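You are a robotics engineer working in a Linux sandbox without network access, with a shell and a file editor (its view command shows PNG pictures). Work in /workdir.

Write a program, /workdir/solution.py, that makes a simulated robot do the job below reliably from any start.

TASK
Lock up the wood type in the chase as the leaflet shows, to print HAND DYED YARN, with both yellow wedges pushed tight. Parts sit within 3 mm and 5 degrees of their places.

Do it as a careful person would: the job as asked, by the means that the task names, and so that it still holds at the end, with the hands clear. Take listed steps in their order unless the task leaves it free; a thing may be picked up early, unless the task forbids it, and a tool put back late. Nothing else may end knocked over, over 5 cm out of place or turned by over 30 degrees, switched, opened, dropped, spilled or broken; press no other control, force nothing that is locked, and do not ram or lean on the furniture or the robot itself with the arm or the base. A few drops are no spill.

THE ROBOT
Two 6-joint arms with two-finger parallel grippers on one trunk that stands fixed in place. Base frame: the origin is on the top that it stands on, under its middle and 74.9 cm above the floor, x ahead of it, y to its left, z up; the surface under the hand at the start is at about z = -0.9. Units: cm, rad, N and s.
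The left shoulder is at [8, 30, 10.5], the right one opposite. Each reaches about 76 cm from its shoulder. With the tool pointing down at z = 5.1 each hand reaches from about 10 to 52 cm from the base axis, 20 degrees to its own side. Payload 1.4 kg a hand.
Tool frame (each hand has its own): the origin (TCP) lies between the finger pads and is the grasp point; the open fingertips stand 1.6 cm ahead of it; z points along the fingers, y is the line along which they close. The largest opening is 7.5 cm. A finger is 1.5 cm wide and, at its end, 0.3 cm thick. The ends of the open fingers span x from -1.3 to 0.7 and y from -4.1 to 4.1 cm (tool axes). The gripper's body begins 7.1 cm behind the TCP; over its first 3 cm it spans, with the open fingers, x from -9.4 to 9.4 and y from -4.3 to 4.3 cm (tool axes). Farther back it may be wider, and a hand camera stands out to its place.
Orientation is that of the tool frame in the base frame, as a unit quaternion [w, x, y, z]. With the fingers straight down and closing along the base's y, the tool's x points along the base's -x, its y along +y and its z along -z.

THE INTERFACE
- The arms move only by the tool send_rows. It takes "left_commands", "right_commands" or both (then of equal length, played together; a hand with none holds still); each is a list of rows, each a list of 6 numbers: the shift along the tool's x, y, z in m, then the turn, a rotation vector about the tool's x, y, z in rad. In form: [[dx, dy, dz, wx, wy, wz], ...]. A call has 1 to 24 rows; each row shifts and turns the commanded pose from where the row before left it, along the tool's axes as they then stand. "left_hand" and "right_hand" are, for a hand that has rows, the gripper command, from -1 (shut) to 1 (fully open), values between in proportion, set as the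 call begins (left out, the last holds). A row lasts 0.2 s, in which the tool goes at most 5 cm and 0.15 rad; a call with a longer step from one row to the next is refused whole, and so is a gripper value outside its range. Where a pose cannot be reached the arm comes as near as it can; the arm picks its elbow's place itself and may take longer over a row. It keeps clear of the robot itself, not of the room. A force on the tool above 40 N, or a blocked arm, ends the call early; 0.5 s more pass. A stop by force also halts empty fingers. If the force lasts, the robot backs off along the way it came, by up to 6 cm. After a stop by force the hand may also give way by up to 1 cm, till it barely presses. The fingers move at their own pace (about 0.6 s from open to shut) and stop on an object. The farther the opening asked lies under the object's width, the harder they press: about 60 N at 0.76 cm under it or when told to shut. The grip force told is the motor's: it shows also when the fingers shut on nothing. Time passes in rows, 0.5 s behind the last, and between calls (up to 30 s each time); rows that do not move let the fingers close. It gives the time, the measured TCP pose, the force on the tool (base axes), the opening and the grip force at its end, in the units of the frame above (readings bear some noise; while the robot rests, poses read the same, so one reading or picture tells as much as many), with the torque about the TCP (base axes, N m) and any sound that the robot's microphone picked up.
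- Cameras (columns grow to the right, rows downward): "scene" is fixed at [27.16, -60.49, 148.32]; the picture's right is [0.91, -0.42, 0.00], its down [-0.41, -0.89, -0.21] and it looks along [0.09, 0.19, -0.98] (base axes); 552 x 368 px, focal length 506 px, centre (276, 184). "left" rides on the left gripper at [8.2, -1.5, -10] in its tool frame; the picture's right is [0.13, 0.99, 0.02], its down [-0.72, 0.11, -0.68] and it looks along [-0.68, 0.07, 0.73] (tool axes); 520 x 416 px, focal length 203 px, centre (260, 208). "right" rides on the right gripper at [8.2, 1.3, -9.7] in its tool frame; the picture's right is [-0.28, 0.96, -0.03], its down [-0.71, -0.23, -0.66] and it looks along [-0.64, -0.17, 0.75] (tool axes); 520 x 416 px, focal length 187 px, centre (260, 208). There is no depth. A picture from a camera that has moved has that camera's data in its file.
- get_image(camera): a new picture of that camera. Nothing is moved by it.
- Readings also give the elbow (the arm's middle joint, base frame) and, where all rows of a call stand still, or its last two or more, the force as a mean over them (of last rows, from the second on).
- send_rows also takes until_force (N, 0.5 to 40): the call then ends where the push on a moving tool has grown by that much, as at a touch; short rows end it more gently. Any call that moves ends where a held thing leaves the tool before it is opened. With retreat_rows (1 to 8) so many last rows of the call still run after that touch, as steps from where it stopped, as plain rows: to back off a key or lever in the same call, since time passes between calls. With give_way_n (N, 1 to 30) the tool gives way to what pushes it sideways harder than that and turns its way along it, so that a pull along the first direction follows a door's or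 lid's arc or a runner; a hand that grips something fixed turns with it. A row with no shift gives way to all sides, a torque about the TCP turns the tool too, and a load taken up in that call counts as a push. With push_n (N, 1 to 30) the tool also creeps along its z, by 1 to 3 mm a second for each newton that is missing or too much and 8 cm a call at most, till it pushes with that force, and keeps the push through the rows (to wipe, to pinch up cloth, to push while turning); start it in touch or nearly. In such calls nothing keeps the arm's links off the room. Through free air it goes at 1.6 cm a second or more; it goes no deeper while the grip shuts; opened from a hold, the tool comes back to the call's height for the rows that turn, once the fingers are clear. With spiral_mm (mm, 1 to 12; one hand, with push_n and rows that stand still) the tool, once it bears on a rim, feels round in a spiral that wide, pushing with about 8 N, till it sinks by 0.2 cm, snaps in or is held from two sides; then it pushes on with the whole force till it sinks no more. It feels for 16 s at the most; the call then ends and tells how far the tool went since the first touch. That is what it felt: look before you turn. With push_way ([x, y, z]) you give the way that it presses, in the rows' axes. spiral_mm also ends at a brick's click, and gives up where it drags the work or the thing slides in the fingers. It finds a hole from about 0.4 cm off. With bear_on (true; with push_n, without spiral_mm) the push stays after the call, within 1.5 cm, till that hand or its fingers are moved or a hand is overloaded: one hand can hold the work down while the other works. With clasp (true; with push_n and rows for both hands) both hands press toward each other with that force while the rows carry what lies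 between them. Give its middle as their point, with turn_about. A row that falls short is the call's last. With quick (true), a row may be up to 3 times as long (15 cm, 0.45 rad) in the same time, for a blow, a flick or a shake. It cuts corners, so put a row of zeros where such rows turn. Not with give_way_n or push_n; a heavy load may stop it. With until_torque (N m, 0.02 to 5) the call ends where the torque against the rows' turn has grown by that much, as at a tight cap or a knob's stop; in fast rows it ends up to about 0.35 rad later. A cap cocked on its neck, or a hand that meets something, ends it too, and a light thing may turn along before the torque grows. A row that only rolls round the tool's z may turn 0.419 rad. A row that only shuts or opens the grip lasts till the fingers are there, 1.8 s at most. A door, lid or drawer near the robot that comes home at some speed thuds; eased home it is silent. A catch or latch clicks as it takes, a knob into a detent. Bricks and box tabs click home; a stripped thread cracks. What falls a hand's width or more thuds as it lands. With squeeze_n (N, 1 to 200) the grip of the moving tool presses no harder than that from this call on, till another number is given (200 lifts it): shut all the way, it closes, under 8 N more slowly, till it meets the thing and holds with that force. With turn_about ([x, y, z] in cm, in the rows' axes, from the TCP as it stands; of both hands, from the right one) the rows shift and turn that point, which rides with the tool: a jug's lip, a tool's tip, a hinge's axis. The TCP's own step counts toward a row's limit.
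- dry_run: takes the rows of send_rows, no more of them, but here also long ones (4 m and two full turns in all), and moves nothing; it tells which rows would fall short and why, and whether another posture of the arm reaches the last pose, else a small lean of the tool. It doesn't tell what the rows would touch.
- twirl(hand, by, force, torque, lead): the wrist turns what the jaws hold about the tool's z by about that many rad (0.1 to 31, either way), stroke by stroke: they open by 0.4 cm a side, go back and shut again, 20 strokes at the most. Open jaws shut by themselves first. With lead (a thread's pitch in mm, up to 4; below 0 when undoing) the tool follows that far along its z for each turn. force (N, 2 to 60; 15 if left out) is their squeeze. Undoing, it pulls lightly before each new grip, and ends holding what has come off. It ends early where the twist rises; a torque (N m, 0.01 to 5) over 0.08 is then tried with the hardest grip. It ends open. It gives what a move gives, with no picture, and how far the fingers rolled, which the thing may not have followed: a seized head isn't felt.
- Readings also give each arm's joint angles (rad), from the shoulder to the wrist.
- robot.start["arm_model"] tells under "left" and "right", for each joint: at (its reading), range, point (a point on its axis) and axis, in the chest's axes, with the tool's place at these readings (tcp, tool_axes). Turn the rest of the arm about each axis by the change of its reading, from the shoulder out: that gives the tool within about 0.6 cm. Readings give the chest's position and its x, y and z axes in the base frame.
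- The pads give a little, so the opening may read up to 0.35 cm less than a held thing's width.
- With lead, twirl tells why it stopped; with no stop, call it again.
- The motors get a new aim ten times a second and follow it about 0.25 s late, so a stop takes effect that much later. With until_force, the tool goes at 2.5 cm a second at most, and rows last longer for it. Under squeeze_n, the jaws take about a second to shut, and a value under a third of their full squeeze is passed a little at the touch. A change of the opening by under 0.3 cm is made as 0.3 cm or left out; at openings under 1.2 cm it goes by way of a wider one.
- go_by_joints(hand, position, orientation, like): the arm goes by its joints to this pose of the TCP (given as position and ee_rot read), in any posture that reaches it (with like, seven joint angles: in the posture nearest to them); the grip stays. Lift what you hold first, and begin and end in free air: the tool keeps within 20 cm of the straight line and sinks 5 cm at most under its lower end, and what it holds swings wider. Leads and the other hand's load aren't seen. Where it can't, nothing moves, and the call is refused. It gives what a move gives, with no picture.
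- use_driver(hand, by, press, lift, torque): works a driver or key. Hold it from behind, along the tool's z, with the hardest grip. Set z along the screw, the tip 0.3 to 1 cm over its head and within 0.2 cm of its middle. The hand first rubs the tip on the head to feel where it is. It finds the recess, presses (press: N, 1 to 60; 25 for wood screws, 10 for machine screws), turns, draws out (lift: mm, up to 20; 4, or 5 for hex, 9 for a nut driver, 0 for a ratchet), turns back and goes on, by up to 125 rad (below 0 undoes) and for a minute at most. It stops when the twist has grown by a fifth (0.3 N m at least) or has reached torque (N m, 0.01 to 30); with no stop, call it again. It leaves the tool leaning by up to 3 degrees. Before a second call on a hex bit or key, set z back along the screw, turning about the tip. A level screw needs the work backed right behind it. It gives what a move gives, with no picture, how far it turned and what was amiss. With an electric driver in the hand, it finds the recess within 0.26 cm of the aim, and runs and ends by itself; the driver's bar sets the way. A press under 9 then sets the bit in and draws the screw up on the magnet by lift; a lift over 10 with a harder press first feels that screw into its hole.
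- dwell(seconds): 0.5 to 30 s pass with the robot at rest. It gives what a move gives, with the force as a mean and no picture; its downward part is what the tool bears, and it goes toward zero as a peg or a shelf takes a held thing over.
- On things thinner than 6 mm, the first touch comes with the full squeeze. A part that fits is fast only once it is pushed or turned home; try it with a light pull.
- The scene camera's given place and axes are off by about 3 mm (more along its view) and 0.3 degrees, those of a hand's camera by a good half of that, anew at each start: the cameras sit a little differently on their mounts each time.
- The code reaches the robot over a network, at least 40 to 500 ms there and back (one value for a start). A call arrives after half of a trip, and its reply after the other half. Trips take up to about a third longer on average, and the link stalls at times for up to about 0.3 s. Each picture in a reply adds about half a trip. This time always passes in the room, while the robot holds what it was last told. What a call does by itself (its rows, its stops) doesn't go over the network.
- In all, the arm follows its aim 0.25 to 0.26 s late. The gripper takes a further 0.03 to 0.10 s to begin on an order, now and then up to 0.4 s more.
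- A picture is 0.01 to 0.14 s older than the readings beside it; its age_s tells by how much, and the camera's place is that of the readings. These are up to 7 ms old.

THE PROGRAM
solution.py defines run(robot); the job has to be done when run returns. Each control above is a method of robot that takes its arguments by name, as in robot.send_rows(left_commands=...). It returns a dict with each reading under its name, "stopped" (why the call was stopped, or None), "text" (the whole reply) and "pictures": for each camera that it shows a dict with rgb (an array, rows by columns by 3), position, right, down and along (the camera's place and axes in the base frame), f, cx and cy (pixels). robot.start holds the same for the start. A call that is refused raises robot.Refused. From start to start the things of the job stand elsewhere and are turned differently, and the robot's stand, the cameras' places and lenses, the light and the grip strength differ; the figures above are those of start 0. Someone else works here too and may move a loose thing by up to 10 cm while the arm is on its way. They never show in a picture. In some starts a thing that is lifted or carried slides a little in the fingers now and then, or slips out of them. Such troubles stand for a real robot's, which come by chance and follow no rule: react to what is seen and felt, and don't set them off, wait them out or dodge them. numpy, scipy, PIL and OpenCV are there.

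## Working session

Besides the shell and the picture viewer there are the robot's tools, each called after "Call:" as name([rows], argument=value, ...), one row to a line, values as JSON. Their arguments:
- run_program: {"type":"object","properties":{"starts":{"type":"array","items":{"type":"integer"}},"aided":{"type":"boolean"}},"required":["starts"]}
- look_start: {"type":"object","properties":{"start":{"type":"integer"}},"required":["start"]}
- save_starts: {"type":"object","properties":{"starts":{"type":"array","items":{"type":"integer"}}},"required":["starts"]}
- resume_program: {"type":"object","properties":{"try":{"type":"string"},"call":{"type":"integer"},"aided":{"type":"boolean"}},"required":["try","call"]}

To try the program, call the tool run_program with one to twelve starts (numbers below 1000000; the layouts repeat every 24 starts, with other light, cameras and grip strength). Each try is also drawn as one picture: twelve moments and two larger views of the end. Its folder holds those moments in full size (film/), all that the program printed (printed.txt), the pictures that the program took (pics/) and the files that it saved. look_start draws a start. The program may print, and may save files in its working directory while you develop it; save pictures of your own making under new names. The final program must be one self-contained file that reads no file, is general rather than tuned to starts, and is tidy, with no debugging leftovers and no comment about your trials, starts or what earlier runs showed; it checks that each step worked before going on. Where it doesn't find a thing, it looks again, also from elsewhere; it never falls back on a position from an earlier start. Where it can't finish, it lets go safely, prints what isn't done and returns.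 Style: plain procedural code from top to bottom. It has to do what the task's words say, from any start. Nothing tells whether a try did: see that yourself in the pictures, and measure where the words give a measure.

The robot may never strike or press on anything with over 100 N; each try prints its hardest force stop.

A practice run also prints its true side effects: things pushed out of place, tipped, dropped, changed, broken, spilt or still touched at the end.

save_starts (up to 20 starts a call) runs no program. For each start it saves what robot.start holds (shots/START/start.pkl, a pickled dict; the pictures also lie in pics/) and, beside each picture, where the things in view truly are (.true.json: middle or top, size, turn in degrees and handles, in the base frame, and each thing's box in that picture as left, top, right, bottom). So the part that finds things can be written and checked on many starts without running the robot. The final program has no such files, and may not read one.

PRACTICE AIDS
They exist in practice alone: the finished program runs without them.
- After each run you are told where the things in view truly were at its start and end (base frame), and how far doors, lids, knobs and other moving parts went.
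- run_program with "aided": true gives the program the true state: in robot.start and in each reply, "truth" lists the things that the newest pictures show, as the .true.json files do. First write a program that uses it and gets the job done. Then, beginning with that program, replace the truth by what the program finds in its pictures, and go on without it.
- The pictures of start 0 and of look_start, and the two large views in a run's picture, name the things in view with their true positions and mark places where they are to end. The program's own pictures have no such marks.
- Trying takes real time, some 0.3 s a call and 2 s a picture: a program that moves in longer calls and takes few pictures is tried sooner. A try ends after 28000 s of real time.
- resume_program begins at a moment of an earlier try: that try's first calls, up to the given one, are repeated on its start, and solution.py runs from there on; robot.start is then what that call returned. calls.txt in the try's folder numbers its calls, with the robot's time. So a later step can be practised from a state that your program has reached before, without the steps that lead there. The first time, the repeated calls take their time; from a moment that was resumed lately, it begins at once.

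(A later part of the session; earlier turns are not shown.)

Call:
run_program(starts=[86,1200,1212,1222,1235,300,301,303,305,306], aided=true)

```text
start 86: the program ran to its end; ended at 2650 s after 1079 calls; force stops 0; side effects: none; picture: runs/051_start86/film.png
truly, at the start (base frame, cm): iron chase middle [44.5, 9.4, 0.7], turned 13.0 degrees; letter d block middle [49.7, 26.6, 1.0], turned -161.0 degrees; letter n block middle [29.6, 2.4, 1.0], turned -13.0 degrees; letter a block middle [75.3, 25.2, 1.0], turned 53.0 degrees; letter h block middle [27.3, 9.4, 1.0], turned 140.0 degrees; furniture strip middle [58.1, 7.7, 0.8], turned 99.0 degrees; letter d block middle [38.6, -12.6, 1.0], turned -166.0 degrees; letter e block middle [38.6, 24.1, 1.0], turned 88.0 degrees; letter y block middle [18.7, 16.4, 1.0], turned 115.0 degrees; letter d block middle [20.4, -12.7, 1.0], turned -54.0 degrees; furniture strip middle [74.0, 14.3, 0.8], turned -5.0 degrees; letter n block middle [51.7, -6.6, 1.0], turned 22.0 degrees; letter r block middle [6.4, 9.7, 1.0], turned -15.0 degrees; letter a block middle [13.7, 1.3, 1.0], turned -73.0 degrees; letter y block middle [45.3, -12.6, 1.0], turned -104.0 degrees; dark taper stick middle [61.4, 24.7, 0.8], turned -129.0 degrees
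truly, at the end (base frame, cm): iron chase middle [44.5, 9.4, 0.7], turned 13.0 degrees; letter d block middle [47.2, 11.8, 1.6], turned 13.0 degrees; letter n block middle [39.4, 15.6, 1.6], turned 13.0 degrees; letter a block middle [44.7, 5.7, 1.6], turned 13.0 degrees; letter h block middle [46.1, 17.1, 1.6], turned -167.0 degrees; furniture strip middle [41.7, 13.4, 1.3], turned -167.0 degrees; letter d block middle [37.4, 9.6, 1.6], turned 13.0 degrees; letter e block middle [40.5, 10.3, 1.6], turned 13.0 degrees; letter y block middle [43.8, 11.1, 1.6], turned 13.0 degrees; letter d block middle [36.2, 14.9, 1.6], turned 13.0 degrees; furniture strip middle [42.9, 8.1, 1.3], turned 13.0 degrees; letter n block middle [38.5, 4.3, 1.6], turned 13.0 degrees; letter r block middle [41.5, 5.0, 1.6], turned 13.0 degrees; letter a block middle [42.7, 16.4, 1.6], turned 13.0 degrees; letter y block middle [48.2, 6.5, 1.6], turned 13.0 degrees; dark taper stick middle [50.4, 12.6, 1.3], turned 103.0 degrees
calls 1079 real 3131 cpu 309 mem 567

start 1200: the program ran to its end; ended at 1301 s after 540 calls; force stops 0; side effects: none; picture: runs/051_start1200/film.png
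truly, at the start (base frame, cm): iron chase middle [44.9, -22.7, 0.0], turned -31.0 degrees; letter n block middle [66.8, -18.4, 0.3], turned -104.0 degrees; letter a block middle [42.6, -3.5, 0.3], turned 3.0 degrees; letter h block middle [35.4, -7.1, 0.3], turned 16.0 degrees; furniture strip middle [57.6, -28.7, 0.0], turned 60.0 degrees; letter d block middle [31.1, -36.2, 0.3], turned -168.0 degrees; letter e block middle [63.8, -51.5, 0.3], turned 160.0 degrees; letter y block middle [34.2, 0.5, 0.3], turned -32.0 degrees; letter d block middle [13.4, 2.3, 0.3], turned 54.0 degrees; furniture strip middle [36.1, -44.9, 0.0], turned 42.0 degrees; letter n block middle [10.6, -15.4, 0.3], turned 86.0 degrees; letter r block middle [20.5, -38.3, 0.3], turned 10.0 degrees; letter a block middle [28.7, -13.4, 0.3], turned 54.0 degrees; letter y block middle [76.2, -25.7, 0.3], turned -38.0 degrees; dark taper stick middle [63.6, -33.3, 0.0], turned 54.0 degrees; red taper stick middle [77.7, -38.7, 0.0], turned 51.0 degrees
truly, at the end (base frame, cm): iron chase middle [44.9, -22.7, 0.0], turned -31.0 degrees; letter d block middle [48.6, -22.9, 0.8], turned -31.0 degrees; letter n block middle [37.1, -22.3, 0.8], turned -31.0 degrees; letter a block middle [48.5, -16.5, 0.8], turned -31.0 degrees; letter h block middle [51.4, -18.3, 0.8], turned -31.0 degrees; furniture strip middle [42.9, -22.6, 0.6], turned -31.0 degrees; letter d block middle [42.8, -13.0, 0.8], turned -31.0 degrees; letter e block middle [42.7, -19.3, 0.8], turned -31.0 degrees; letter y block middle [45.6, -21.1, 0.8], turned -31.0 degrees; letter d block middle [40.0, -17.7, 0.8], turned -31.0 degrees; furniture strip middle [45.7, -17.9, 0.6], turned -31.0 degrees; letter n block middle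 [45.6, -14.7, 0.8], turned -31.0 degrees; letter r block middle [39.7, -23.9, 0.8], turned -31.0 degrees; letter a block middle [42.5, -25.6, 0.8], turned -31.0 degrees; letter y block middle [6.9, 11.2, 0.3], turned 10.0 degrees; dark taper stick middle [63.6, -33.3, 0.0], turned 54.0 degrees
Giving up: there is nowhere to put the Y down
Not done: part 14 (Y) is not in its place.
Not done: part 15 (dark taper) is not in its place.
Not done: part 16 (red taper) is not in its place.
Not done: part 17 (wedge) is not in its place.
Not done: part 18 (wedge) is not in its place.
calls 540 real 1804 cpu 210 mem 515

start 1212: the program ran to its end; ended at 2164 s after 808 calls; force stops 0; side effects: none; picture: runs/051_start1212/film.png
truly, at the start (base frame, cm): iron chase middle [44.6, 26.6, 0.8], turned -140.0 degrees; letter d block middle [67.0, 53.6, 1.1], turned 159.0 degrees; letter n block middle [60.0, 64.4, 1.1], turned -147.0 degrees; letter a block middle [32.7, 15.9, 1.1], turned -56.0 degrees; letter h block middle [48.7, 3.8, 1.1], turned -20.0 degrees; furniture strip middle [68.6, 34.2, 0.8], turned 49.0 degrees; letter d block middle [25.2, 25.6, 1.1], turned 81.0 degrees; letter e block middle [13.1, 11.0, 1.1], turned 132.0 degrees; letter y block middle [18.8, -7.8, 1.1], turned 161.0 degrees; letter d block middle [51.8, 47.8, 1.1], turned 156.0 degrees; furniture strip middle [64.8, 20.3, 0.8], turned -138.0 degrees; letter n block middle [36.5, -0.4, 1.1], turned 60.0 degrees; letter r block middle [18.3, 23.5, 1.1], turned -60.0 degrees; letter a block middle [31.4, 36.5, 1.1], turned -20.0 degrees; letter y block middle [25.4, 4.2, 1.1], turned 75.0 degrees; dark taper stick middle [62.8, 41.5, 0.8], turned -128.0 degrees
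truly, at the end (base frame, cm): iron chase middle [44.6, 26.6, 0.8], turned -140.0 degrees; letter d block middle [43.3, 23.0, 1.6], turned -140.0 degrees; letter n block middle [47.7, 34.1, 1.6], turned -140.0 degrees; letter a block middle [49.6, 21.0, 1.6], turned -140.0 degrees; letter h block middle [46.9, 18.7, 1.6], turned 40.0 degrees; furniture strip middle [45.4, 28.6, 1.3], turned 40.0 degrees; letter d block middle [54.9, 25.5, 1.6], turned -140.0 degrees; letter e block middle [48.7, 27.7, 1.6], turned -140.0 degrees; letter y block middle [46.1, 25.4, 1.6], turned -140.0 degrees; letter d block middle [51.2, 29.8, 1.6], turned -140.0 degrees; furniture strip middle [49.1, 24.3, 1.3], turned -140.0 degrees; letter n block middle [52.3, 23.3, 1.6], turned 40.0 degrees; letter r block middle [45.2, 32.1, 1.6], turned -140.0 degrees; letter a block middle [42.7, 29.9, 1.6], turned -140.0 degrees; letter y block middle [39.8, 27.5, 1.6], turned -140.0 degrees; dark taper stick middle [40.7, 20.8, 1.3], turned -50.0 degrees
calls 808 real 2617 cpu 259 mem 547

start 1222: the program ran to its end; ended at 2310 s after 937 calls; force stops 0; side effects: none; picture: runs/051_start1222/film.png
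truly, at the start (base frame, cm): iron chase middle [22.4, -17.4, 0.3], turned -85.0 degrees; letter d block middle [-2.6, 9.1, 0.6], turned -126.0 degrees; letter n block middle [20.4, 7.7, 0.6], turned -130.0 degrees; letter a block middle [36.3, 16.5, 0.6], turned -146.0 degrees; letter h block middle [31.9, 28.5, 0.6], turned -96.0 degrees; furniture strip middle [23.0, -32.9, 0.3], turned 13.0 degrees; letter d block middle [5.6, 16.0, 0.6], turned 84.0 degrees; letter e block middle [36.8, -32.1, 0.6], turned 16.0 degrees; letter y block middle [36.4, -3.7, 0.6], turned 92.0 degrees; letter d block middle [32.7, 2.4, 0.6], turned 121.0 degrees; furniture strip middle [16.6, -47.8, 0.3], turned 103.0 degrees; letter n block middle [40.7, -14.9, 0.6], turned -101.0 degrees; letter r block middle [41.0, -41.2, 0.6], turned 5.0 degrees; letter a block middle [19.7, 23.5, 0.6], turned 52.0 degrees; letter y block middle [12.8, 16.0, 0.6], turned 177.0 degrees; dark taper stick middle [49.1, -31.8, 0.3], turned 18.0 degrees
truly, at the end (base frame, cm): iron chase middle [22.4, -17.4, 0.3], turned -85.0 degrees; letter d block middle [23.6, -10.7, 1.1], turned -85.0 degrees; letter n block middle [18.3, -11.1, 1.1], turned 95.0 degrees; letter a block middle [18.8, -17.1, 1.1], turned -85.0 degrees; letter h block middle [29.6, -20.0, 1.1], turned -85.0 degrees; furniture strip middle [26.6, -15.3, 0.8], turned -85.0 degrees; letter d block middle [24.4, -20.4, 1.1], turned -85.0 degrees; letter e block middle [23.8, -13.7, 1.1], turned -85.0 degrees; letter y block middle [19.1, -20.6, 1.1], turned -85.0 degrees; letter d block middle [28.8, -10.3, 1.1], turned -85.0 degrees; furniture strip middle [21.4, -15.7, 0.8], turned 95.0 degrees; letter n block middle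 [29.0, -13.4, 1.1], turned 95.0 degrees; letter r block middle [18.6, -14.0, 1.1], turned -85.0 degrees; letter a block middle [29.3, -16.7, 1.1], turned -85.0 degrees; letter y block middle [24.1, -17.0, 1.1], turned -85.0 degrees; dark taper stick middle [24.7, -23.5, 0.8], turned 5.0 degrees
calls 937 real 2859 cpu 335 mem 658

start 1235: the program ran to its end; ended at 1884 s after 804 calls; force stops 0; side effects: none; picture: runs/051_start1235/film.png
truly, at the start (base frame, cm): iron chase middle [37.0, -17.1, 0.3], turned -81.0 degrees; letter d block middle [44.8, 6.5, 0.6], turned -39.0 degrees; letter n block middle [7.0, 10.6, 0.6], turned 98.0 degrees; letter a block middle [13.6, -18.3, 0.6], turned 144.0 degrees; letter h block middle [53.2, 17.0, 0.6], turned 75.0 degrees; furniture strip middle [34.4, -33.9, 0.3], turned 5.0 degrees; letter d block middle [19.5, 10.3, 0.6], turned -21.0 degrees; letter e block middle [19.3, 2.4, 0.6], turned -62.0 degrees; letter y block middle [17.7, 19.3, 0.6], turned 151.0 degrees; letter d block middle [28.9, 1.8, 0.6], turned -96.0 degrees; furniture strip middle [32.4, -38.3, 0.3], turned 16.0 degrees; letter n block middle [37.9, -1.3, 0.6], turned -177.0 degrees; letter r block middle [29.4, -44.3, 0.6], turned -41.0 degrees; letter a block middle [21.5, -42.4, 0.6], turned -92.0 degrees; letter y block middle [58.8, -47.3, 0.6], turned -153.0 degrees; dark taper stick middle [54.3, -58.8, 0.3], turned 168.0 degrees
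truly, at the end (base frame, cm): iron chase middle [37.0, -17.1, 0.3], turned -81.0 degrees; letter d block middle [39.3, -20.1, 1.2], turned -81.0 degrees; letter n block middle [32.2, -10.7, 1.2], turned 99.0 degrees; letter a block middle [33.2, -17.1, 1.2], turned -81.0 degrees; letter h block middle [44.8, -19.2, 1.2], turned 99.0 degrees; furniture strip middle [35.7, -15.4, 0.9], turned -81.0 degrees; letter d block middle [43.2, -9.0, 1.2], turned -81.0 degrees; letter e block middle [38.2, -13.1, 1.2], turned -81.0 degrees; letter y block middle [38.7, -16.5, 1.2], turned -81.0 degrees; letter d block middle [37.7, -9.9, 1.2], turned -81.0 degrees; furniture strip middle [41.2, -14.5, 0.9], turned -81.0 degrees; letter n block middle [43.7, -12.3, 1.2], turned 99.0 degrees; letter r block middle [32.7, -13.8, 1.2], turned -81.0 degrees; letter a block middle [44.3, -15.7, 1.2], turned -81.0 degrees; letter y block middle [33.8, -20.8, 1.2], turned -81.0 degrees; dark taper stick middle [39.9, -23.3, 0.9], turned 9.0 degrees
calls 804 real 2357 cpu 215 mem 517

start 300: the program ran to its end; ended at 1954 s after 866 calls; force stops 0; side effects: none; picture: runs/051_start300/film.png
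truly, at the start (base frame, cm): iron chase middle [44.6, 26.6, 0.8], turned -140.0 degrees; letter d block middle [67.0, 53.6, 1.1], turned 159.0 degrees; letter n block middle [60.0, 64.4, 1.1], turned -147.0 degrees; letter a block middle [32.7, 15.9, 1.1], turned -56.0 degrees; letter h block middle [48.7, 3.8, 1.1], turned -20.0 degrees; furniture strip middle [68.6, 34.2, 0.8], turned 49.0 degrees; letter d block middle [25.2, 25.6, 1.1], turned 81.0 degrees; letter e block middle [13.1, 11.0, 1.1], turned 132.0 degrees; letter y block middle [18.8, -7.8, 1.1], turned 161.0 degrees; letter d block middle [51.8, 47.8, 1.1], turned 156.0 degrees; furniture strip middle [64.8, 20.3, 0.8], turned -138.0 degrees; letter n block middle [36.5, -0.4, 1.1], turned 60.0 degrees; letter r block middle [18.3, 23.5, 1.1], turned -60.0 degrees; letter a block middle [31.4, 36.5, 1.1], turned -20.0 degrees; letter y block middle [25.4, 4.2, 1.1], turned 75.0 degrees; dark taper stick middle [62.8, 41.5, 0.8], turned -128.0 degrees
truly, at the end (base frame, cm): iron chase middle [44.6, 26.6, 0.8], turned -140.0 degrees; letter d block middle [43.3, 23.0, 1.6], turned -140.0 degrees; letter n block middle [47.7, 34.1, 1.6], turned -140.0 degrees; letter a block middle [49.6, 21.0, 1.6], turned -140.0 degrees; letter h block middle [46.9, 18.7, 1.6], turned 40.0 degrees; furniture strip middle [45.4, 28.6, 1.3], turned 40.0 degrees; letter d block middle [51.2, 29.8, 1.6], turned -140.0 degrees; letter e block middle [48.7, 27.7, 1.6], turned -140.0 degrees; letter y block middle [46.1, 25.4, 1.6], turned -140.0 degrees; letter d block middle [54.9, 25.5, 1.6], turned -140.0 degrees; furniture strip middle [49.1, 24.3, 1.3], turned -140.0 degrees; letter n block middle [52.3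, 23.3, 1.6], turned 40.0 degrees; letter r block middle [45.2, 32.1, 1.6], turned -140.0 degrees; letter a block middle [42.7, 29.9, 1.6], turned -140.0 degrees; letter y block middle [39.8, 27.5, 1.6], turned -140.0 degrees; dark taper stick middle [40.7, 20.8, 1.3], turned -50.0 degrees
calls 866 real 2533 cpu 281 mem 580

start 301: the program ran to its end; ended at 1905 s after 776 calls; force stops 0; side effects: none; picture: runs/051_start301/film.png
truly, at the start (base frame, cm): iron chase middle [46.3, -36.8, 0.4], turned 99.0 degrees; letter d block middle [24.4, -23.6, 0.7], turned 13.0 degrees; letter n block middle [17.0, -33.4, 0.7], turned -33.0 degrees; letter a block middle [46.0, -61.0, 0.7], turned -4.0 degrees; letter h block middle [37.7, 3.6, 0.7], turned -129.0 degrees; furniture strip middle [37.9, -52.2, 0.4], turned 9.0 degrees; letter d block middle [56.0, -0.4, 0.7], turned -47.0 degrees; letter e block middle [18.8, -13.1, 0.7], turned -107.0 degrees; letter y block middle [49.2, -15.5, 0.7], turned 159.0 degrees; letter d block middle [6.6, -16.4, 0.7], turned -143.0 degrees; furniture strip middle [44.6, -54.9, 0.4], turned 30.0 degrees; letter n block middle [40.6, -20.3, 0.7], turned -39.0 degrees; letter r block middle [61.7, -62.2, 0.7], turned -148.0 degrees; letter a block middle [42.5, -71.4, 0.7], turned -76.0 degrees; letter y block middle [24.4, -9.0, 0.7], turned -40.0 degrees; dark taper stick middle [17.5, -52.6, 0.4], turned -131.0 degrees
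truly, at the end (base frame, cm): iron chase middle [46.3, -36.8, 0.4], turned 99.0 degrees; letter d block middle [39.8, -45.3, 1.3], turned 99.0 degrees; letter n block middle [51.4, -43.5, 1.3], turned 99.0 degrees; letter a block middle [38.6, -38.2, 1.3], turned 99.0 degrees; letter h block middle [38.0, -34.5, 1.3], turned -81.0 degrees; furniture strip middle [41.8, -39.5, 1.0], turned 99.0 degrees; letter d block middle [45.6, -44.4, 1.3], turned 99.0 degrees; letter e block middle [45.0, -41.0, 1.3], turned 99.0 degrees; letter y block middle [49.6, -32.9, 1.3], turned 99.0 degrees; letter d block middle [43.8, -33.6, 1.3], turned 99.0 degrees; furniture strip middle [47.6, -38.5, 1.0], turned -81.0 degrees; letter n block middle [39.2, -41.8, 1.3], turned -81.0 degrees; letter r block middle [50.8, -40.2, 1.3], turned 99.0 degrees; letter a block middle [50.3, -36.8, 1.3], turned 99.0 degrees; letter y block middle [44.4, -37.4, 1.3], turned 99.0 degrees; dark taper stick middle [43.2, -30.2, 1.0], turned -171.0 degrees
calls 776 real 2400 cpu 215 mem 514

start 303: the program ran to its end; ended at 2250 s after 857 calls; force stops 0; side effects: none; picture: runs/051_start303/film.png
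truly, at the start (base frame, cm): iron chase middle [32.9, -21.9, 0.6], turned -85.0 degrees; letter d block middle [44.8, 12.0, 0.9], turned -11.0 degrees; letter n block middle [43.2, 2.3, 0.9], turned 26.0 degrees; letter a block middle [20.8, 5.0, 0.9], turned 167.0 degrees; letter h block middle [30.4, -41.4, 0.9], turned 91.0 degrees; furniture strip middle [18.9, -58.9, 0.7], turned -172.0 degrees; letter d block middle [11.7, 4.3, 0.9], turned 170.0 degrees; letter e block middle [45.3, -42.3, 0.9], turned -127.0 degrees; letter y block middle [15.7, -19.8, 0.9], turned -162.0 degrees; letter d block middle [29.5, -2.2, 0.9], turned -114.0 degrees; furniture strip middle [37.6, -56.1, 0.7], turned 167.0 degrees; letter n block middle [47.5, -19.2, 0.9], turned -38.0 degrees; letter r block middle [20.1, -7.2, 0.9], turned -13.0 degrees; letter a block middle [14.4, -31.1, 0.9], turned -177.0 degrees; letter y block middle [42.1, -7.2, 0.9], turned 162.0 degrees; dark taper stick middle [29.3, -49.1, 0.7], turned 20.0 degrees
truly, at the end (base frame, cm): iron chase middle [31.2, -27.3, 0.6], turned -86.0 degrees; letter n block middle [27.3, -21.0, 1.4], turned 94.0 degrees; letter a block middle [38.0, -26.6, 1.4], turned -86.0 degrees; letter h block middle [38.3, -29.9, 1.4], turned 94.0 degrees; furniture strip middle [35.3, -25.3, 1.2], turned -86.0 degrees; letter d block middle [32.4, -20.7, 1.4], turned -86.0 degrees; letter e block middle [32.6, -23.7, 1.4], turned -86.0 degrees; letter y block middle [27.9, -30.4, 1.4], turned -86.0 degrees; letter d block middle [37.6, -20.3, 1.4], turned -86.0 degrees; furniture strip middle [30.2, -25.6, 1.2], turned 94.0 degrees; letter n block middle [37.8, -23.4, 1.4], turned 94.0 degrees; letter r block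 middle [27.5, -23.9, 1.4], turned -86.0 degrees; letter a block middle [27.7, -27.0, 1.4], turned -86.0 degrees; letter y block middle [32.9, -26.9, 1.4], turned -86.0 degrees; dark taper stick middle [33.4, -33.3, 1.2], turned 4.0 degrees; red taper stick middle [24.2, -26.0, 1.2], turned -86.0 degrees
calls 857 real 2720 cpu 272 mem 523

start 305: the program ran to its end; ended at 1964 s after 860 calls; force stops 0; side effects: none; picture: runs/051_start305/film.png
truly, at the start (base frame, cm): iron chase middle [48.1, -26.0, 0.0], turned -49.0 degrees; letter d block middle [56.8, -37.2, 0.3], turned -75.0 degrees; letter n block middle [68.1, -61.5, 0.3], turned -95.0 degrees; letter a block middle [34.2, -39.2, 0.3], turned -18.0 degrees; letter h block middle [66.9, -28.5, 0.3], turned -47.0 degrees; furniture strip middle [72.6, -38.9, 0.1], turned 115.0 degrees; letter d block middle [20.4, -29.3, 0.3], turned 36.0 degrees; letter e block middle [12.4, -16.1, 0.3], turned -112.0 degrees; letter y block middle [45.8, 11.9, 0.3], turned -15.0 degrees; letter d block middle [19.0, -11.0, 0.3], turned 145.0 degrees; furniture strip middle [42.7, -49.3, 0.1], turned -46.0 degrees; letter n block middle [27.6, -15.9, 0.3], turned 125.0 degrees; letter r block middle [33.4, -12.5, 0.3], turned 161.0 degrees; letter a block middle [25.4, -7.9, 0.3], turned 131.0 degrees; letter y block middle [44.2, -5.5, 0.3], turned -163.0 degrees; dark taper stick middle [46.2, -68.5, 0.1], turned 54.0 degrees
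truly, at the end (base frame, cm): iron chase middle [48.1, -26.0, 0.0], turned -49.0 degrees; letter d block middle [45.1, -19.9, 0.8], turned -49.0 degrees; letter n block middle [41.1, -23.3, 0.8], turned -49.0 degrees; letter a block middle [45.1, -27.9, 0.8], turned -49.0 degrees; letter h block middle [55.4, -23.8, 0.8], turned -49.0 degrees; furniture strip middle [46.3, -25.3, 0.6], turned 131.0 degrees; letter d block middle [51.5, -27.2, 0.8], turned -49.0 degrees; letter e block middle [47.1, -22.2, 0.8], turned -49.0 degrees; letter y block middle [47.4, -30.5, 0.8], turned -49.0 degrees; letter d block middle [49.0, -16.5, 0.8], turned -49.0 degrees; furniture strip middle [50.2, -21.8, 0.6], turned -49.0 degrees; letter n block middle [51.1, -18.8, 0.8], turned -49.0 degrees; letter r block middle [43.0, -25.5, 0.8], turned -49.0 degrees; letter a block middle [53.3, -21.3, 0.8], turned -49.0 degrees; letter y block middle [49.2, -24.6, 0.8], turned -49.0 degrees; dark taper stick middle [53.5, -29.5, 0.6], turned 41.0 degrees
calls 860 real 2470 cpu 235 mem 513

start 306: the program ran to its end; ended at 1064 s after 353 calls; force stops 0; side effects: none; picture: runs/051_start306/film.png
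truly, at the start (base frame, cm): iron chase middle [29.2, -28.4, 0.2], turned -88.0 degrees; letter d block middle [43.3, -20.3, 0.4], turned 106.0 degrees; letter n block middle [20.0, 7.2, 0.4], turned -41.0 degrees; letter a block middle [7.0, -7.8, 0.4], turned -171.0 degrees; letter h block middle [33.9, -68.9, 0.4], turned 138.0 degrees; furniture strip middle [60.7, -58.5, 0.2], turned 85.0 degrees; letter d block middle [14.5, -29.5, 0.4], turned -144.0 degrees; letter e block middle [44.2, -51.6, 0.4], turned 91.0 degrees; letter y block middle [47.3, -63.0, 0.4], turned 29.0 degrees; letter d block middle [46.3, -0.1, 0.4], turned -90.0 degrees; furniture strip middle [26.4, -50.4, 0.2], turned 23.0 degrees; letter n block middle [13.8, -12.3, 0.4], turned 76.0 degrees; letter r block middle [19.3, -7.9, 0.4], turned -60.0 degrees; letter a block middle [41.7, -14.4, 0.4], turned -98.0 degrees; letter y block middle [26.7, -10.7, 0.4], turned 46.0 degrees; dark taper stick middle [4.5, -55.6, 0.2], turned 178.0 degrees
truly, at the end (base frame, cm): iron chase middle [29.2, -28.4, 0.2], turned -88.0 degrees; letter d block middle [35.9, -21.5, 1.0], turned -88.0 degrees; letter n block middle [20.0, 7.2, 0.4], turned -41.0 degrees; letter a block middle [7.0, -7.8, 0.4], turned -171.0 degrees; letter h block middle [36.3, -31.3, 1.0], turned -88.0 degrees; furniture strip middle [60.7, -58.5, 0.2], turned 85.0 degrees; letter d block middle [12.4, -27.4, 0.4], turned -123.0 degrees; letter e block middle [30.8, -24.8, 1.0], turned -88.0 degrees; letter y block middle [47.3, -63.0, 0.4], turned 29.0 degrees; letter d block middle [30.6, -21.7, 1.0], turned -88.0 degrees; furniture strip middle [33.5, -26.5, 0.7], turned -88.0 degrees; letter n block middle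 [36.0, -24.7, 1.0], turned -88.0 degrees; letter r block middle [19.3, -7.9, 0.4], turned -60.0 degrees; letter a block middle [36.2, -28.0, 1.0], turned -88.0 degrees; letter y block middle [30.9, -28.1, 1.0], turned -89.0 degrees; dark taper stick middle [4.5, -55.6, 0.2], turned 178.0 degrees
Giving up: the D cannot be reached
Not done: part 9 (D) is not in its place.
Not done: part 10 (strip) is not in its place.
Not done: part 11 (N) is not in its place.
Not done: part 12 (R) is not in its place.
Not done: part 13 (A) is not in its place.
Not done: part 14 (Y) is not in its place.
Not done: part 15 (dark taper) is not in its place.
Not done: part 16 (red taper) is not in its place.
Not done: part 17 (wedge) is not in its place.
Not done: part 18 (wedge) is not in its place.
calls 353 real 1902 cpu 624 mem 531
```

```bash
cd /workdir; grep -vE "descend|anchor|slid" runs/051_start1200/notes.txt | tail -n 110 | cut -c1-150 | uniq -c -f1 | head -60; echo ======; grep -vE "descend|anchor|slid" runs/051_start306/notes.txt | awk '$1>=315' | cut -c1-150 | head -50; grep -E "chase moved|TROUBLE" runs/051_start303/notes.txt | cut -c1-100
```

```text
      1 524 deliver [inf]
      1 524 TROUBLE there is nowhere to put the Y down
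      1 524 deliver [inf]
      1 524 TROUBLE there is nowhere to put the Y down
      1 524 deliver [inf]
      1 524 TROUBLE there is nowhere to put the Y down
      1 524 deliver [inf]
      1 524 TROUBLE there is nowhere to put the Y down
      1 524 deliver [inf]
      1 524 TROUBLE there is nowhere to put the Y down
      1 524 deliver [inf]
      1 524 TROUBLE there is nowhere to put the Y down
      1 524 deliver [inf]
      1 524 TROUBLE there is nowhere to put the Y down
      1 524 deliver [inf]
      1 524 TROUBLE there is nowhere to put the Y down
      1 524 deliver [inf]
      1 524 TROUBLE there is nowhere to put the Y down
      1 524 deliver [inf]
      1 524 TROUBLE there is nowhere to put the Y down
      1 524 deliver [inf]
      1 524 TROUBLE there is nowhere to put the Y down
      1 524 deliver [inf]
      1 524 TROUBLE there is nowhere to put the Y down
      1 524 deliver [inf]
      1 524 TROUBLE there is nowhere to put the Y down
      1 524 deliver [inf]
      1 524 TROUBLE there is nowhere to put the Y down
      1 524 deliver [inf]
      1 524 TROUBLE there is nowhere to put the Y down
      1 524 deliver [inf]
      1 524 TROUBLE there is nowhere to put the Y down
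      1 524 deliver [inf]
      1 524 TROUBLE there is nowhere to put the Y down
      1 524 deliver [inf]
      1 524 TROUBLE there is nowhere to put the Y down
      1 524 deliver [inf]
      1 524 TROUBLE there is nowhere to put the Y down
      1 524 deliver [inf]
      1 524 TROUBLE there is nowhere to put the Y down
      1 524 deliver [inf]
      1 524 TROUBLE there is nowhere to put the Y down
      1 524 deliver [inf]
      1 524 TROUBLE there is nowhere to put the Y down
      1 524 deliver [inf]
      1 524 TROUBLE there is nowhere to put the Y down
      1 524 deliver [inf]
      1 524 TROUBLE there is nowhere to put the Y down
      1 524 deliver [inf]
      1 524 TROUBLE there is nowhere to put the Y down
      1 524 deliver [inf]
      1 524 TROUBLE there is nowhere to put the Y down
      1 524 deliver [inf]
      1 524 TROUBLE there is nowhere to put the Y down
      1 524 deliver [inf]
      1 524 TROUBLE there is nowhere to put the Y down
      1 524 deliver [inf]
      1 524 TROUBLE there is nowhere to put the Y down
      1 524 deliver [inf]
      1 524 TROUBLE there is nowhere to put the Y down
======
319 dragged
321 off D loose
321 drag plan left 35.69 [ 2.45  1.01 -0.88  5.29 -0.92  0.91 -1.06]
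321 TROUBLE the D cannot be reached
322 off D loose
322 TROUBLE the D cannot be reached
322 off D loose
322 drag plan left 14.97 [ 1.89  0.86 -0.19  5.23 -0.25  0.85  1.4 ]
322 TROUBLE the D cannot be reached
322 off D loose
322 TROUBLE the D cannot be reached
322 off D loose
322 drag plan left 23.59 [ 1.86  0.78 -0.15  2.2  -0.32  0.95  1.48]
322 TROUBLE the D cannot be reached
322 off D loose
322 drag D [ 11.48 -26.65  -1.97] inf 14.90 [2.6  5.11 0.  ]
323 STOP None 8, 0.816, -0.17] right_wrist_force: [0.4, -0.6, 2.8] right_wrist_torque: [0.03, 0.02, 0.0] right_finger_gap: 4.72 right_gripper_force: 0
323 TROUBLE the arm fell short
324 REFUSED go_by_joints it found no way there; nothing moved
325 REFUSED go_by_joints it found no way there; nothing moved
326 REFUSED go_by_joints it found no way there; nothing moved
328 STOP None  0.816, -0.17] right_wrist_force: [-0.5, -0.8, 2.7] right_wrist_torque: [0.02, 0.04, 0.01] right_finger_gap: 4.72 right_gripper_force: 0
328 TROUBLE the arm fell short
329 REFUSED go_by_joints it found no way there; nothing moved
330 REFUSED go_by_joints it found no way there; nothing moved
331 REFUSED go_by_joints it found no way there; nothing moved
333 STOP None  0.816, -0.17] right_wrist_force: [0.3, -0.9, 2.0] right_wrist_torque: [0.02, 0.04, -0.02] right_finger_gap: 4.72 right_gripper_force: 0
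333 TROUBLE the arm fell short
334 REFUSED go_by_joints it found no way there; nothing moved
335 REFUSED go_by_joints it found no way there; nothing moved
336 REFUSED go_by_joints it found no way there; nothing moved
337 off D loose
337 TROUBLE the D cannot be reached
337 off D loose
337 TROUBLE the D cannot be reached
337 off D loose
337 TROUBLE the D cannot be reached
337 off D loose
337 TROUBLE the D cannot be reached
337 off D loose
337 drag plan left 17.19 [ 1.85  0.72 -0.02  5.94 -0.17  1.07  1.45]
337 drag D [ 11.48 -26.65  -1.97] inf 17.19 [2.41 5.43 0.  ]
338 STOP None , 0.816, -0.17] right_wrist_force: [-0.6, 0.2, 2.5] right_wrist_torque: [0.05, 0.02, 0.03] right_finger_gap: 4.72 right_gripper_force: 0
338 TROUBLE the arm fell short
339 REFUSED go_by_joints it found no way there; nothing moved
340 REFUSED go_by_joints it found no way there; nothing moved
341 REFUSED go_by_joints it found no way there; nothing moved
343 STOP None , 0.816, -0.17] right_wrist_force: [0.1, -0.7, 1.5] right_wrist_torque: [0.06, 0.03, 0.02] right_finger_gap: 4.72 right_gripper_force: 0
343 TROUBLE the arm fell short
344 REFUSED go_by_joints it found no way there; nothing moved
459 TROUBLE the arm fell short
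594 TROUBLE the arm fell short
706 TROUBLE the arm fell short
716 TROUBLE the arm fell short
729 TROUBLE the arm fell short
737 TROUBLE the arm fell short
747 TROUBLE the arm fell short
756 TROUBLE the arm fell short
764 TROUBLE the arm fell short
771 TROUBLE the arm fell short
779 TROUBLE the arm fell short
794 TROUBLE the wedge is gone
```

```bash
cd /workdir && grep -vE "descend|anchor|slid" runs/051_start1200/notes.txt | awk '$1>=490' | head -24 | cut -c1-150; echo ======; grep -vE "anchor|slid" runs/051_start306/notes.txt | awk '$1>=285 && $1<=321' | cut -c1-150 | head -40; echo =====; grep -vE "descend|anchor|slid" runs/051_start303/notes.txt | awk '$1>=690 && $1<=800' | cut -c1-110 | head -40
```

```text
493 dragged
495 off Y loose
495 drag plan right 1.87 [ 1.32  0.91  0.15  6.   -0.46  1.02 -0.96]
495 drag Y [ 71.89 -23.29  -0.69] inf 1.87 [-5.15  3.07  0.  ]
504 dragged
506 off Y loose
506 fetch Y [ 67.67 -19.79  -0.76] right 8.81 at [-0.07 -0.59  2.28] z [ 0.08  0.66 -0.75] y [-1.   0.  -0.1]
517 grip Y 3.74 3.72
518 deliver [8.99]
523 TROUBLE the Y sits badly in the fingers
524 deliver [inf]
524 TROUBLE there is nowhere to put the Y down
524 deliver [inf]
524 TROUBLE there is nowhere to put the Y down
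524 deliver [inf]
524 TROUBLE there is nowhere to put the Y down
524 deliver [inf]
524 TROUBLE there is nowhere to put the Y down
524 deliver [inf]
524 TROUBLE there is nowhere to put the Y down
524 deliver [inf]
524 TROUBLE there is nowhere to put the Y down
524 deliver [inf]
524 TROUBLE there is nowhere to put the Y down
======
285 descend [ 0.08 -0.03  0.12]
286 descend [-0.1   0.2  -0.18]
287 descend [-0.12  0.12 -0.22]
291 off Y [ 0.05 -1.17 -1.02] 
291 push plan right 0.27 1.17
294 descend [ 0.04 -0.02 -0.02]
296 pushed 1 1.17
298 off Y [ 0.07 -0.03 -1.02] 
298 off D loose
298 drag plan left 6.40 [ 1.81  0.81  0.83  5.79 -0.71  0.94  1.37]
298 fetch D [ 14.2  -29.79  -2.52] right 8.22 at [0.   0.92 2.21] z [-0.   -0.35 -0.94] y [-1.  0.  0.]
299 STOP stopped in row 10 (right hand): the arm was blocked (arm near the robot's body); the commanded pose is now the measured one r_force: 0.0 righ
299 TROUBLE stopped in row 10 (right hand): the arm was blocked (arm near the robot's body); the commanded pose is now the measured one
300 off D loose
300 drag plan left 7.14 [ 1.77  0.86  0.6   3.62 -0.71  0.98  1.41]
300 fetch D [ 14.2  -29.79  -2.52] right 10.01 at [-0.09  0.71  2.39] z [ 0.1  -0.12 -0.99] y [-1.   0.  -0.1]
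301 STOP None right_joint angles: [-0.49, -0.312, 0.0, 2.356, 1.365, 1.447, 0.497] right_elbow: [0.6, -27.09, 35.58] right hand out of reach, approach
301 TROUBLE the arm fell short
302 off D loose
302 drag plan left 6.66 [ 1.77  0.89  0.83  4.86 -0.72  0.93  1.35]
302 fetch D [ 14.2  -29.79  -2.52] right 11.43 at [0.   0.21 2.21] z [-0.   -0.24 -0.97] y [-1.  0.  0.]
303 STOP None  right_joint angles: [-0.49, -0.33, 0.0, 2.264, 1.473, 1.445, 0.494] right_elbow: [0.2, -26.9, 35.52] right hand out of reach, approache
303 TROUBLE the arm fell short
304 off D loose
304 drag plan left 7.56 [ 1.77  0.74  0.67  4.17 -0.73  0.92  1.38]
304 TROUBLE the D cannot be reached
304 off D loose
304 drag plan left 7.06 [ 1.84  0.74  0.78  4.09 -0.68  0.95  0.98]
304 drag D [ 14.2  -29.79  -2.52] inf 6.69 [0.37 5.52 0.  ]
314 descend [ 0.43  0.16 -1.16]
317 descend [-0.05 -0.05  0.01]
319 dragged
321 off D loose
321 drag plan left 35.69 [ 2.45  1.01 -0.88  5.29 -0.92  0.91 -1.06]
321 TROUBLE the D cannot be reached
=====
700 off wedge [6.15 0.54 0.62] [0. 0.]
700 push plan right 5.59 6.17
706 STOP None ripper_force: 0.1 right_joint angles: [-0.155, -0.216, 0.0, 2.414, 0.853, 1.433, -0.246] right_e
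706 TROUBLE the arm fell short
708 off wedge [6.14 0.57 0.71] [0. 0.]
708 push plan right 6.13 6.17
716 STOP None gripper_force: 0.1 right_joint angles: [-0.15, -0.22, 0.0, 2.419, 0.852, 1.436, -0.244] right_el
716 TROUBLE the arm fell short
718 off wedge [6.14 0.57 0.72] [0. 0.]
718 push plan right 6.54 6.17
729 STOP None ipper_force: 0.1 right_joint angles: [-0.152, -0.22, 0.0, 2.414, 0.855, 1.429, -0.246] right_elb
729 TROUBLE the arm fell short
731 off wedge [6.14 0.57 0.73] [0. 0.]
731 push plan right 6.95 6.16
737 STOP None ripper_force: 0.0 right_joint angles: [-0.154, -0.22, 0.0, 2.419, 0.848, 1.436, -0.241] right_el
737 TROUBLE the arm fell short
739 off wedge [6.14 0.57 0.74] [0. 0.]
739 push plan right 7.52 6.16
747 STOP None ipper_force: 0.3 right_joint angles: [-0.147, -0.215, 0.0, 2.412, 0.855, 1.436, -0.236] right_el
747 TROUBLE the arm fell short
749 off wedge [6.14 0.56 0.76] [0. 0.]
749 push plan right 7.90 6.16
756 STOP None _gripper_force: 45.6 right_joint angles: [-0.213, -0.175, 0.0, 2.402, 0.883, 1.3, -0.3] right_el
756 TROUBLE the arm fell short
758 off wedge [6.14 0.56 0.76] [0. 0.]
758 push plan right 8.35 6.16
764 STOP None ripper_force: 45.8 right_joint angles: [-0.213, -0.18, 0.0, 2.4, 0.888, 1.285, -0.295] right_elb
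764 TROUBLE the arm fell short
765 off wedge [6.14 0.56 0.77] [0. 0.]
765 push plan right 9.00 6.16
771 STOP None pper_force: 45.3 right_joint angles: [-0.222, -0.166, 0.0, 2.403, 0.888, 1.283, -0.307] right_el
771 TROUBLE the arm fell short
773 off wedge [6.14 0.55 0.78] [0. 0.]
773 push plan right 9.69 6.17
779 STOP None ipper_force: 45.3 right_joint angles: [-0.208, -0.175, 0.0, 2.403, 0.887, 1.29, -0.291] right_el
779 TROUBLE the arm fell short
781 off wedge [6.14 0.55 0.79] [0. 0.]
781 push plan right 10.32 1.50
794 TROUBLE the wedge is gone
```

```bash
cd /workdir && cat src/p6_motion.py
```

```text
# ---------------------------------------------------------------- room to move

LOWEST = np.array([-2.583, -1.536, 0.4, -1.536, -1.536, -2.059])
HIGHEST = np.array([2.583, 2.059, 3.054, 1.536, 1.536, 2.059])


def ball_chain(start, end, count):
    return np.linspace(start, end, count)


def finger_balls():
    """One finger, with its pad on y = 0, as balls (x, y, z, radius)."""
    rows = []
    for z in (1.45, 1.0, 0.5, -0.1, -0.8, -1.7, -2.8, -4.0, -5.3):
        radius = np.interp(z, [-5.3, -0.9, 1.6], [1.0, 0.35, 0.14])
        back = np.interp(z, [-5.3, -4.3, -2.3, 1.6], [-9.0, -6.0, -3.6, -0.45])
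        rows.append(ball_chain([back + radius, radius, z, radius],
                               [0.7 - radius, radius, z, radius], 3 if z > 0.9 else 5))
    return np.vstack(rows)


FINGER_BALLS = finger_balls()
SHUT_BALLS = np.vstack([FINGER_BALLS, FINGER_BALLS * [1, -1, 1, 1]])
LINK_BALLS = [np.c_[ball_chain([0, 0, 6], [0, 0, 26.4], 5), [3.5, 3.2, 3.2, 3.8, 5]],
              ball_chain([2, 0, 6, 4.5], [24.5, 0, 6, 4.5], 6),
              np.array([[0, 0, 0, 4], [4, 0, 0, 3.8], [7.3, 0, 0, 3.8], [5, 0, 4.5, 3.5]]),
              np.vstack([lattice([-7.4, -4.4, -1.4], [-2.8, 0, 2.8], [-9], [2.4]),
                         [[-4.4, 0, -13, 3.6], [2, 0, -12.5, 2], [5.2, 0, -12, 2]]])]
ROBOT_BOXES = [([-1.7, 0, 0], [1.3, 0, 70], 4.2), ([0, 0, 0], [0, 0, 4.3], 6.2)] + [
    ([6, y, 0], half, 4.65) for y in (30, -30) for half in ([2.2, 1.3, 12], [1, 7.5, 3.8])]


def other_arm(arm):
    return job.arms[arm is job.arms[0]]


def slack(q):
    """How far the joints are from their ends; negative beyond them and beyond reach."""
    return np.nan_to_num(np.minimum(q - LOWEST, HIGHEST - q).min(-1), nan=-1.0)


def load_balls(thing):
    """A part as balls in its own frame."""
    corners, radius = thing.shape.outline, 0.5
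    rim = np.vstack([np.linspace(a, b, int(length(b - a) / 1.5) + 2)[1:]
                     for a, b in zip(corners, np.roll(corners, 1, 0))])
    return np.c_[rim - unit(rim) * 0.3, np.full((len(rim), 2), radius)] * job.x[SIZE]


def arm_balls(arm, frames, gap, load=None):
    """The middles (posture, ball, xyz) and radii of the balls that cover an arm with the given links."""
    groups = list(zip(frames, LINK_BALLS)) + [(frames[3] @ arm.mount, np.array([[0, 0, -1, 2.1]]))]
    groups += [(frames[3] @ shift(0, side * gap / 2), FINGER_BALLS * [1, side, 1, 1]) for side in (1, -1)]
    if load:
        groups.append((frames[3] @ inverse(tool_frame(arm)) @ thing_frame(load), load_balls(load)))
    return (np.concatenate([apply(frame, balls[:, :3]) for frame, balls in groups], -2),
            np.concatenate([balls[:, 3] for _, balls in groups]))


def room_around(points, radii, skip=()):
    """How far balls are from the table, the fixtures and the things, up to 3 cm."""
    radii = np.broadcast_to(radii, points.shape[:-1])
    bottom = points[..., 2] - radii
    room = np.minimum(bottom - job.x[LEVEL], 3)
    for planes in job.fixtures:
        near = bottom < 3 - planes[4, 3]
        room[near] = np.minimum(room[near], distance_to(planes, points[near]) - radii[near])
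    low = bottom < job.x[LEVEL] + 7.5
    points, radii, least = points[low], radii[low], room[low]
    for thing in job.things:
        if thing.holder is None and not any(thing is other for other in skip):
            reach = length(thing.shape.outline).max() * job.x[SIZE] + 3 + radii
            near = length(points[:, :2] - job.x[thing.slot[:2]]) < reach
            for planes in solids_of(thing) if near.any() else []:
                least[near] = np.minimum(least[near], distance_to(planes, points[near]) - radii[near])
    room[low] = least
    return room


def self_clearance(arm, q, gap):
    """For each of several postures, how far the arm is from where the robot would stop it to spare itself."""
    points, radii = arm_balls(arm, links(arm, q), gap)
    other = other_arm(arm)
    still = np.c_[arm_balls(other, links(other, other.parked), other.gap)][:28]
    room = (cdist(points.reshape(-1, 3), still[:, :3]) - still[:, 3]).min(1).reshape(len(q), -1) - 1
    for middle, half, rounding in ROBOT_BOXES:
        room = np.minimum(room, length(np.maximum(abs(points - middle) - half, 0)) - rounding)
    own = (length(points[:, 11:, None] - points[:, None, :5]) - radii[:5]).min(2) - radii[11:] - 0.8
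    post = length(points[:, 5:11, :2] - [-0.4, 0]) - 10
    return np.min([(room - radii)[:, 2:].min(1), own.min(1), post.min(1)], 0)


def clearance(arm, q, gap, skip=(), load=None):
    """For each of several postures, how far the arm is from touching anything."""
    points, radii = arm_balls(arm, true_links(arm, q, job.x), gap, load)
    room = room_around(points, radii, skip)
    room[:, :3] += 2 * np.maximum(room[:, :3] - 0.6, 0)  # near the shoulder the arm strays less from its aim
    return np.minimum(room.min(1), np.interp(self_clearance(arm, q, gap), [-9, -2, -1.6, 0, 0.3, 1.5],
                                             [-18, -1, 0.1, 0.25, 0.55, 3]))


# ---------------------------------------------------------------- moving

FRICTION_LAG = np.radians([0.3, 0.82, 0.57, 0.6, 0.5, 0.48])
STIFFNESS = np.array([8000, 8000, 8000, 3000, 1000, 1000])  # N cm / rad
TIP = np.array([[0, 0, 1.3]])


def step_sizes(tools):
    """Between successive tool frames: the shifts and the turns along the tool's axes."""
    steps = inverse(tools[:-1]) @ tools[1:]
    return steps[:, :3, 3], Rotation.from_matrix(steps[:, :3, :3]).as_rotvec()


def take_readings(reply):
    for arm in job.arms:
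        q = joint_readings(arm, reply)
        if abs(q - arm.q).max() > 1e-6:
            note_joints(arm, q)
        arm.gap = reply[arm.name + "_finger_gap"]


def send(arm, aims, gap=None, **options):
    """Sends joint aims as rows. Rows have four decimals; what is rounded off goes into the next one."""
    aims = np.vstack([arm.aim, np.clip(aims, LOWEST - [0, 0, 0.1, 0, 0, 0] + 0.005, HIGHEST - 0.005)])
    shifts, turns = step_sizes(links(arm, aims)[3])
    pieces = 1 + np.maximum(length(shifts) / 4.6, length(turns) / 0.14).astype(int)
    aims = np.vstack([arm.aim] + [np.linspace(a, b, n + 1)[1:] for a, b, n in zip(aims, aims[1:], pieces)])
    shifts, turns = step_sizes(links(arm, aims)[3])
    total = arm.unsent + np.cumsum(np.c_[shifts / 100, turns], 0)
    rows, arm.unsent = np.diff(total.round(4), axis=0, prepend=0).round(4), total[-1] - total[-1].round(4)
    if gap is not None:
        options[arm.name + "_hand"] = float(np.clip(gap / 3.75 - 1, -1, 1))
    for part in np.array_split(np.arange(len(rows)), (len(rows) + 23) // 24):
        try:
            reply = job.robot.send_rows(**{arm.name + "_commands": rows[part].tolist()}, **options)
        except job.robot.Refused as refusal:
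            raise Trouble(f"a move was refused: {refusal}") from None
        take_readings(reply)
        arm.aim = aims[part[-1] + 1]
        if reply["stopped"] or "out of reach" in reply["text"]:
            job.failed.append(true_links(arm, aims[-1], job.x)[3])
            arm.aim, arm.adrift = arm.q, True
            if "left the tool" in reply["text"]:
                arm.gap = 0
            raise Trouble(reply["stopped"] or "the arm fell short")
        if "leant on" in reply["text"]:
            job.failed.append(true_links(arm, aims[-1], job.x)[3])
            raise Trouble("the arm has brushed against something")


def leverage(arm, q, force):
    """By how much the soft joints have to be led for the fingertips to press with a force (x, y, z)."""
    tips = apply(links(arm, np.vstack([q, q + 1e-4 * np.eye(6)]))[3], TIP)[:, 0]
    return (tips[1:] - tips[0]) / 1e-4 @ force / STIFFNESS


def drive(arm, path, pace=3.5, gap=None, touching=False, force=(0, 0, 0)):
    """Goes along a path of joint readings at pace cm a row. Each joint is led by its friction's lag."""
    path = np.vstack([arm.q, path])
    shifts, turns = step_sizes(links(arm, path)[3])
    way = np.r_[0, np.cumsum(np.maximum(length(shifts), length(turns) * 28) + 1e-9)]
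    count = int(way[-1] / pace) + (4 if way[-1] > 1 else 2)
    speeds = np.minimum(np.minimum(np.arange(count) + 1, count - np.arange(count)), 4)
    q = np.transpose([np.interp(np.cumsum(speeds) / speeds.sum() * way[-1], way, joint) for joint in path.T])
    aims, heading, last = [], np.zeros(6), arm.q
    for row in q:
        moves = abs(row - last) > 0.001
        heading, last = np.where(moves, np.sign(row - last), heading), np.where(moves, row, last)
        aims.append(row + arm.bias + FRICTION_LAG * heading + leverage(arm, row, force))
    send(arm, aims + aims[-1:] * 3 + [q[-1] + arm.bias], gap)
    if not touching:
        arm.bias = np.clip(arm.bias + 0.5 * (q[-1] - arm.q) * abs(heading), -0.009, 0.009)


def set_gap(arm, gap, **options):
    if abs(gap - arm.gap) > 0.25:
        send(arm, [arm.aim] * 3, gap, **options)


def leg(arm, a, b):
    """Postures from a to b; where it can, the tool changes height evenly and only turns about the upright."""
    t = np.linspace(0, 1, int(length(b - a) / 0.04) + 3)[:, None]
    plain = a + t * (b - a)
    start, end = links(arm, np.array([a, b]) * [0, 1, 1, 1, 1, 1])[3]
    rest = Rotation.from_matrix((spin(2, a[5] - b[5]) @ end @ inverse(start))[:3, :3]).as_rotvec()
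    tools = spin(2, (b[5] - a[5]) * t[:, 0])
    tools[:, :3, :3] = tools[:, :3, :3] @ Rotation.from_rotvec(t * rest).as_matrix() @ start[:3, :3]
    tools[:, :3, 3] = start[:3, 3] + t * (end - start)[:3, 3]
    level = solve_joints(arm, tools) + plain * [1, 0, 0, 0, 0, 0]
    smooth = abs(np.diff(np.vstack([a, level, b]), axis=0)).max() < 0.15
    return level if smooth and slack(level).min() >= min(0.02, slack(a), slack(b)) - 0.01 else plain


def route(arm, goal, gap):
    """A clear path to the goal, straight or by way of other postures; None if there is none."""
    need = min(1.2, clearance(arm, np.array([arm.q, goal]), gap, load=arm.held).min() - 0.25)

    def clear(path):
        return (clearance(arm, path[::4], gap, load=arm.held).min() > need
                < clearance(arm, path, gap, load=arm.held).min())

    direct = leg(arm, arm.q, goal)
    if clear(direct):
        return direct
    tools = links(arm, job.chance.choice(direct, 500))[3]
    tools[:, :3, 3] += job.chance.uniform([-18, -18, 0], [18, 18, 14], (500, 3)) * job.chance.random((500, 1))
    tucked = job.chance.choice(direct, 200)
    tucked[:, 1:4] = job.chance.uniform([-1.0, 1.5, 1.0], [0.0, 2.4, 1.5], (200, 3))
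    stops = np.vstack([solve_joints(arm, tools), tucked, job.chance.choice(job.postures, 300)])
    cost = length(stops - arm.q) + length(stops - goal) + (np.arange(1000) >= 500) * bool(arm.held)
    stops = stops[np.argsort(cost + job.chance.random(1000) * 0.3)]
    stops = stops[slack(stops) > 0.03]
    stops = stops[clearance(arm, stops, gap, load=arm.held) > 2.5]
    trees = [arm.q[None]], [goal[None]]
    for stop in stops[np.unique((np.linspace(0, 1, 100, endpoint=False) ** 2 * len(stops)).astype(int))[:len(stops)]]:
        reached = []
        for tree in trees:
            for path in [tree[0]] + sorted(tree[1:], key=lambda path: length(path[-1] - stop) + len(path) / 60)[:2]:
                onward = leg(arm, path[-1], stop)
                if clear(onward):
                    tree.append(np.vstack([path, onward]))
                    reached.append(tree[-1])
                    break
        if len(reached) == 2:
            return np.vstack([reached[0], reached[1][::-1]])
    return None


def travel(arm, goal, gap=None):
    """Takes an arm through free air to a posture, after putting the other arm out of the way."""
    if other_arm(arm).at_work:
        park(other_arm(arm))
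    path = route(arm, goal, max(arm.gap, gap or 0)) if slack(goal) >= 0 else None
    if path is None:
        job.failed.append(true_links(arm, np.nan_to_num(goal), job.x)[3])
        raise Trouble("there is no clear way for the arm")
    arm.at_work = True
    arm.bias *= np.exp(-length(goal - arm.q))
    drive(arm, path, 2.5 if arm.held else 3.5, gap)
    if length(step_sizes(links(arm, np.array([arm.aim, arm.q]))[3])[0]) > 0.45:
        note("anchor", arm.aim - arm.q)
        anchor(arm, goal)


def park(arm):
    """Raises an arm, turned away from the other one as far as there is room."""
    postures = lattice(arm.side * np.array([0.7, 0.4, 0.1, -0.3]), [-0.4, -0.1], [1.2], [1.3], [0], [0])
    for goal in postures[clearance(arm, postures, arm.gap) > 2.5]:
        path = route(arm, goal, arm.gap)
        if path is not None:
            drive(arm, path)
            break
    arm.at_work, arm.parked = False, arm.q


def park_both():
    for arm in sorted(job.arms, key=lambda arm: not arm.at_work):
        for _ in range(3):
            try:
                recover(arm)
                park(arm)
                break
            except Trouble:
                continue


def anchor(arm, goal):
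    """Goes to a posture by the joints, after which the commanded pose is known for certain."""
    tool = links(arm, goal)[3]
    try:
        reply = job.robot.go_by_joints(hand=arm.name, position=tool[:3, 3].tolist(),
                                       orientation=np.roll(Rotation.from_matrix(tool[:3, :3]).as_quat(), 1).tolist())
    except job.robot.Refused:
        return
    take_readings(reply)
    arm.adrift, arm.bias = bool(reply["stopped"]), np.zeros(6)
    arm.aim = arm.q if arm.adrift else goal
    if arm.held and arm.gap < 0.4:
        raise Trouble(f"the {arm.held.kind} has slipped out")


def recover(arm):
    """After a stop, lifts the hand a little."""
    for lift in (3, 1.5, 5, 0.5):
        if arm.adrift:
            goal = reachable(arm, shift(0, 0, lift) @ tool_frame(arm))
            anchor(arm, np.clip(arm.q if np.isnan(goal).any() else goal, LOWEST + 0.05, HIGHEST - 0.05))


def reachable(arm, tools):
    """Joint readings for tool frames; a tool that is out of reach is leant outward about its tip."""
    q = joints_for(arm, tools)
    tip = shift(*np.moveaxis(apply(tools, np.array([[0, 0, 1.0]]))[..., 0, :], -1, 0))
    tip = tip @ spin(2, np.arctan2(tip[..., 1, 3] - arm.base[1, 3], tip[..., 0, 3] - arm.base[0, 3]))
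    for lean in np.arange(0.02, 0.4, 0.03):
        short = slack(q) < 0.02
        if not short.any():
            break
        q = np.where(short[..., None], joints_for(arm, tip @ spin(1, -lean) @ inverse(tip) @ tools), q)
    return q


def glide(arm, tools, pace=0.7, within=None, force=(0, 0, 0)):
    """Moves the tool straight through the given frames: either, in free air, until it is within so many cm of
    the last one, or once, to touch something. Returns what is left of the way."""
    stops = reachable(arm, np.reshape(tools, (-1, 4, 4)))
    if slack(stops).min() < 0:
        raise Trouble("a pose is out of reach")
    drive(arm, np.vstack([leg(arm, a, b) for a, b in zip([arm.q, *stops], stops)]), pace, None, within is None, force)
    for tries_left in range(5, -1, -1):
        aim, now = links(arm, np.array([stops[-1], arm.q]))[3]
        left = (aim - now)[:3, 3]
        if within is None or not tries_left or length(left * [1, 1, 0.6]) < within or length(left) > 1.5:
            return left
        drive(arm, stops[-1:], pace)
```

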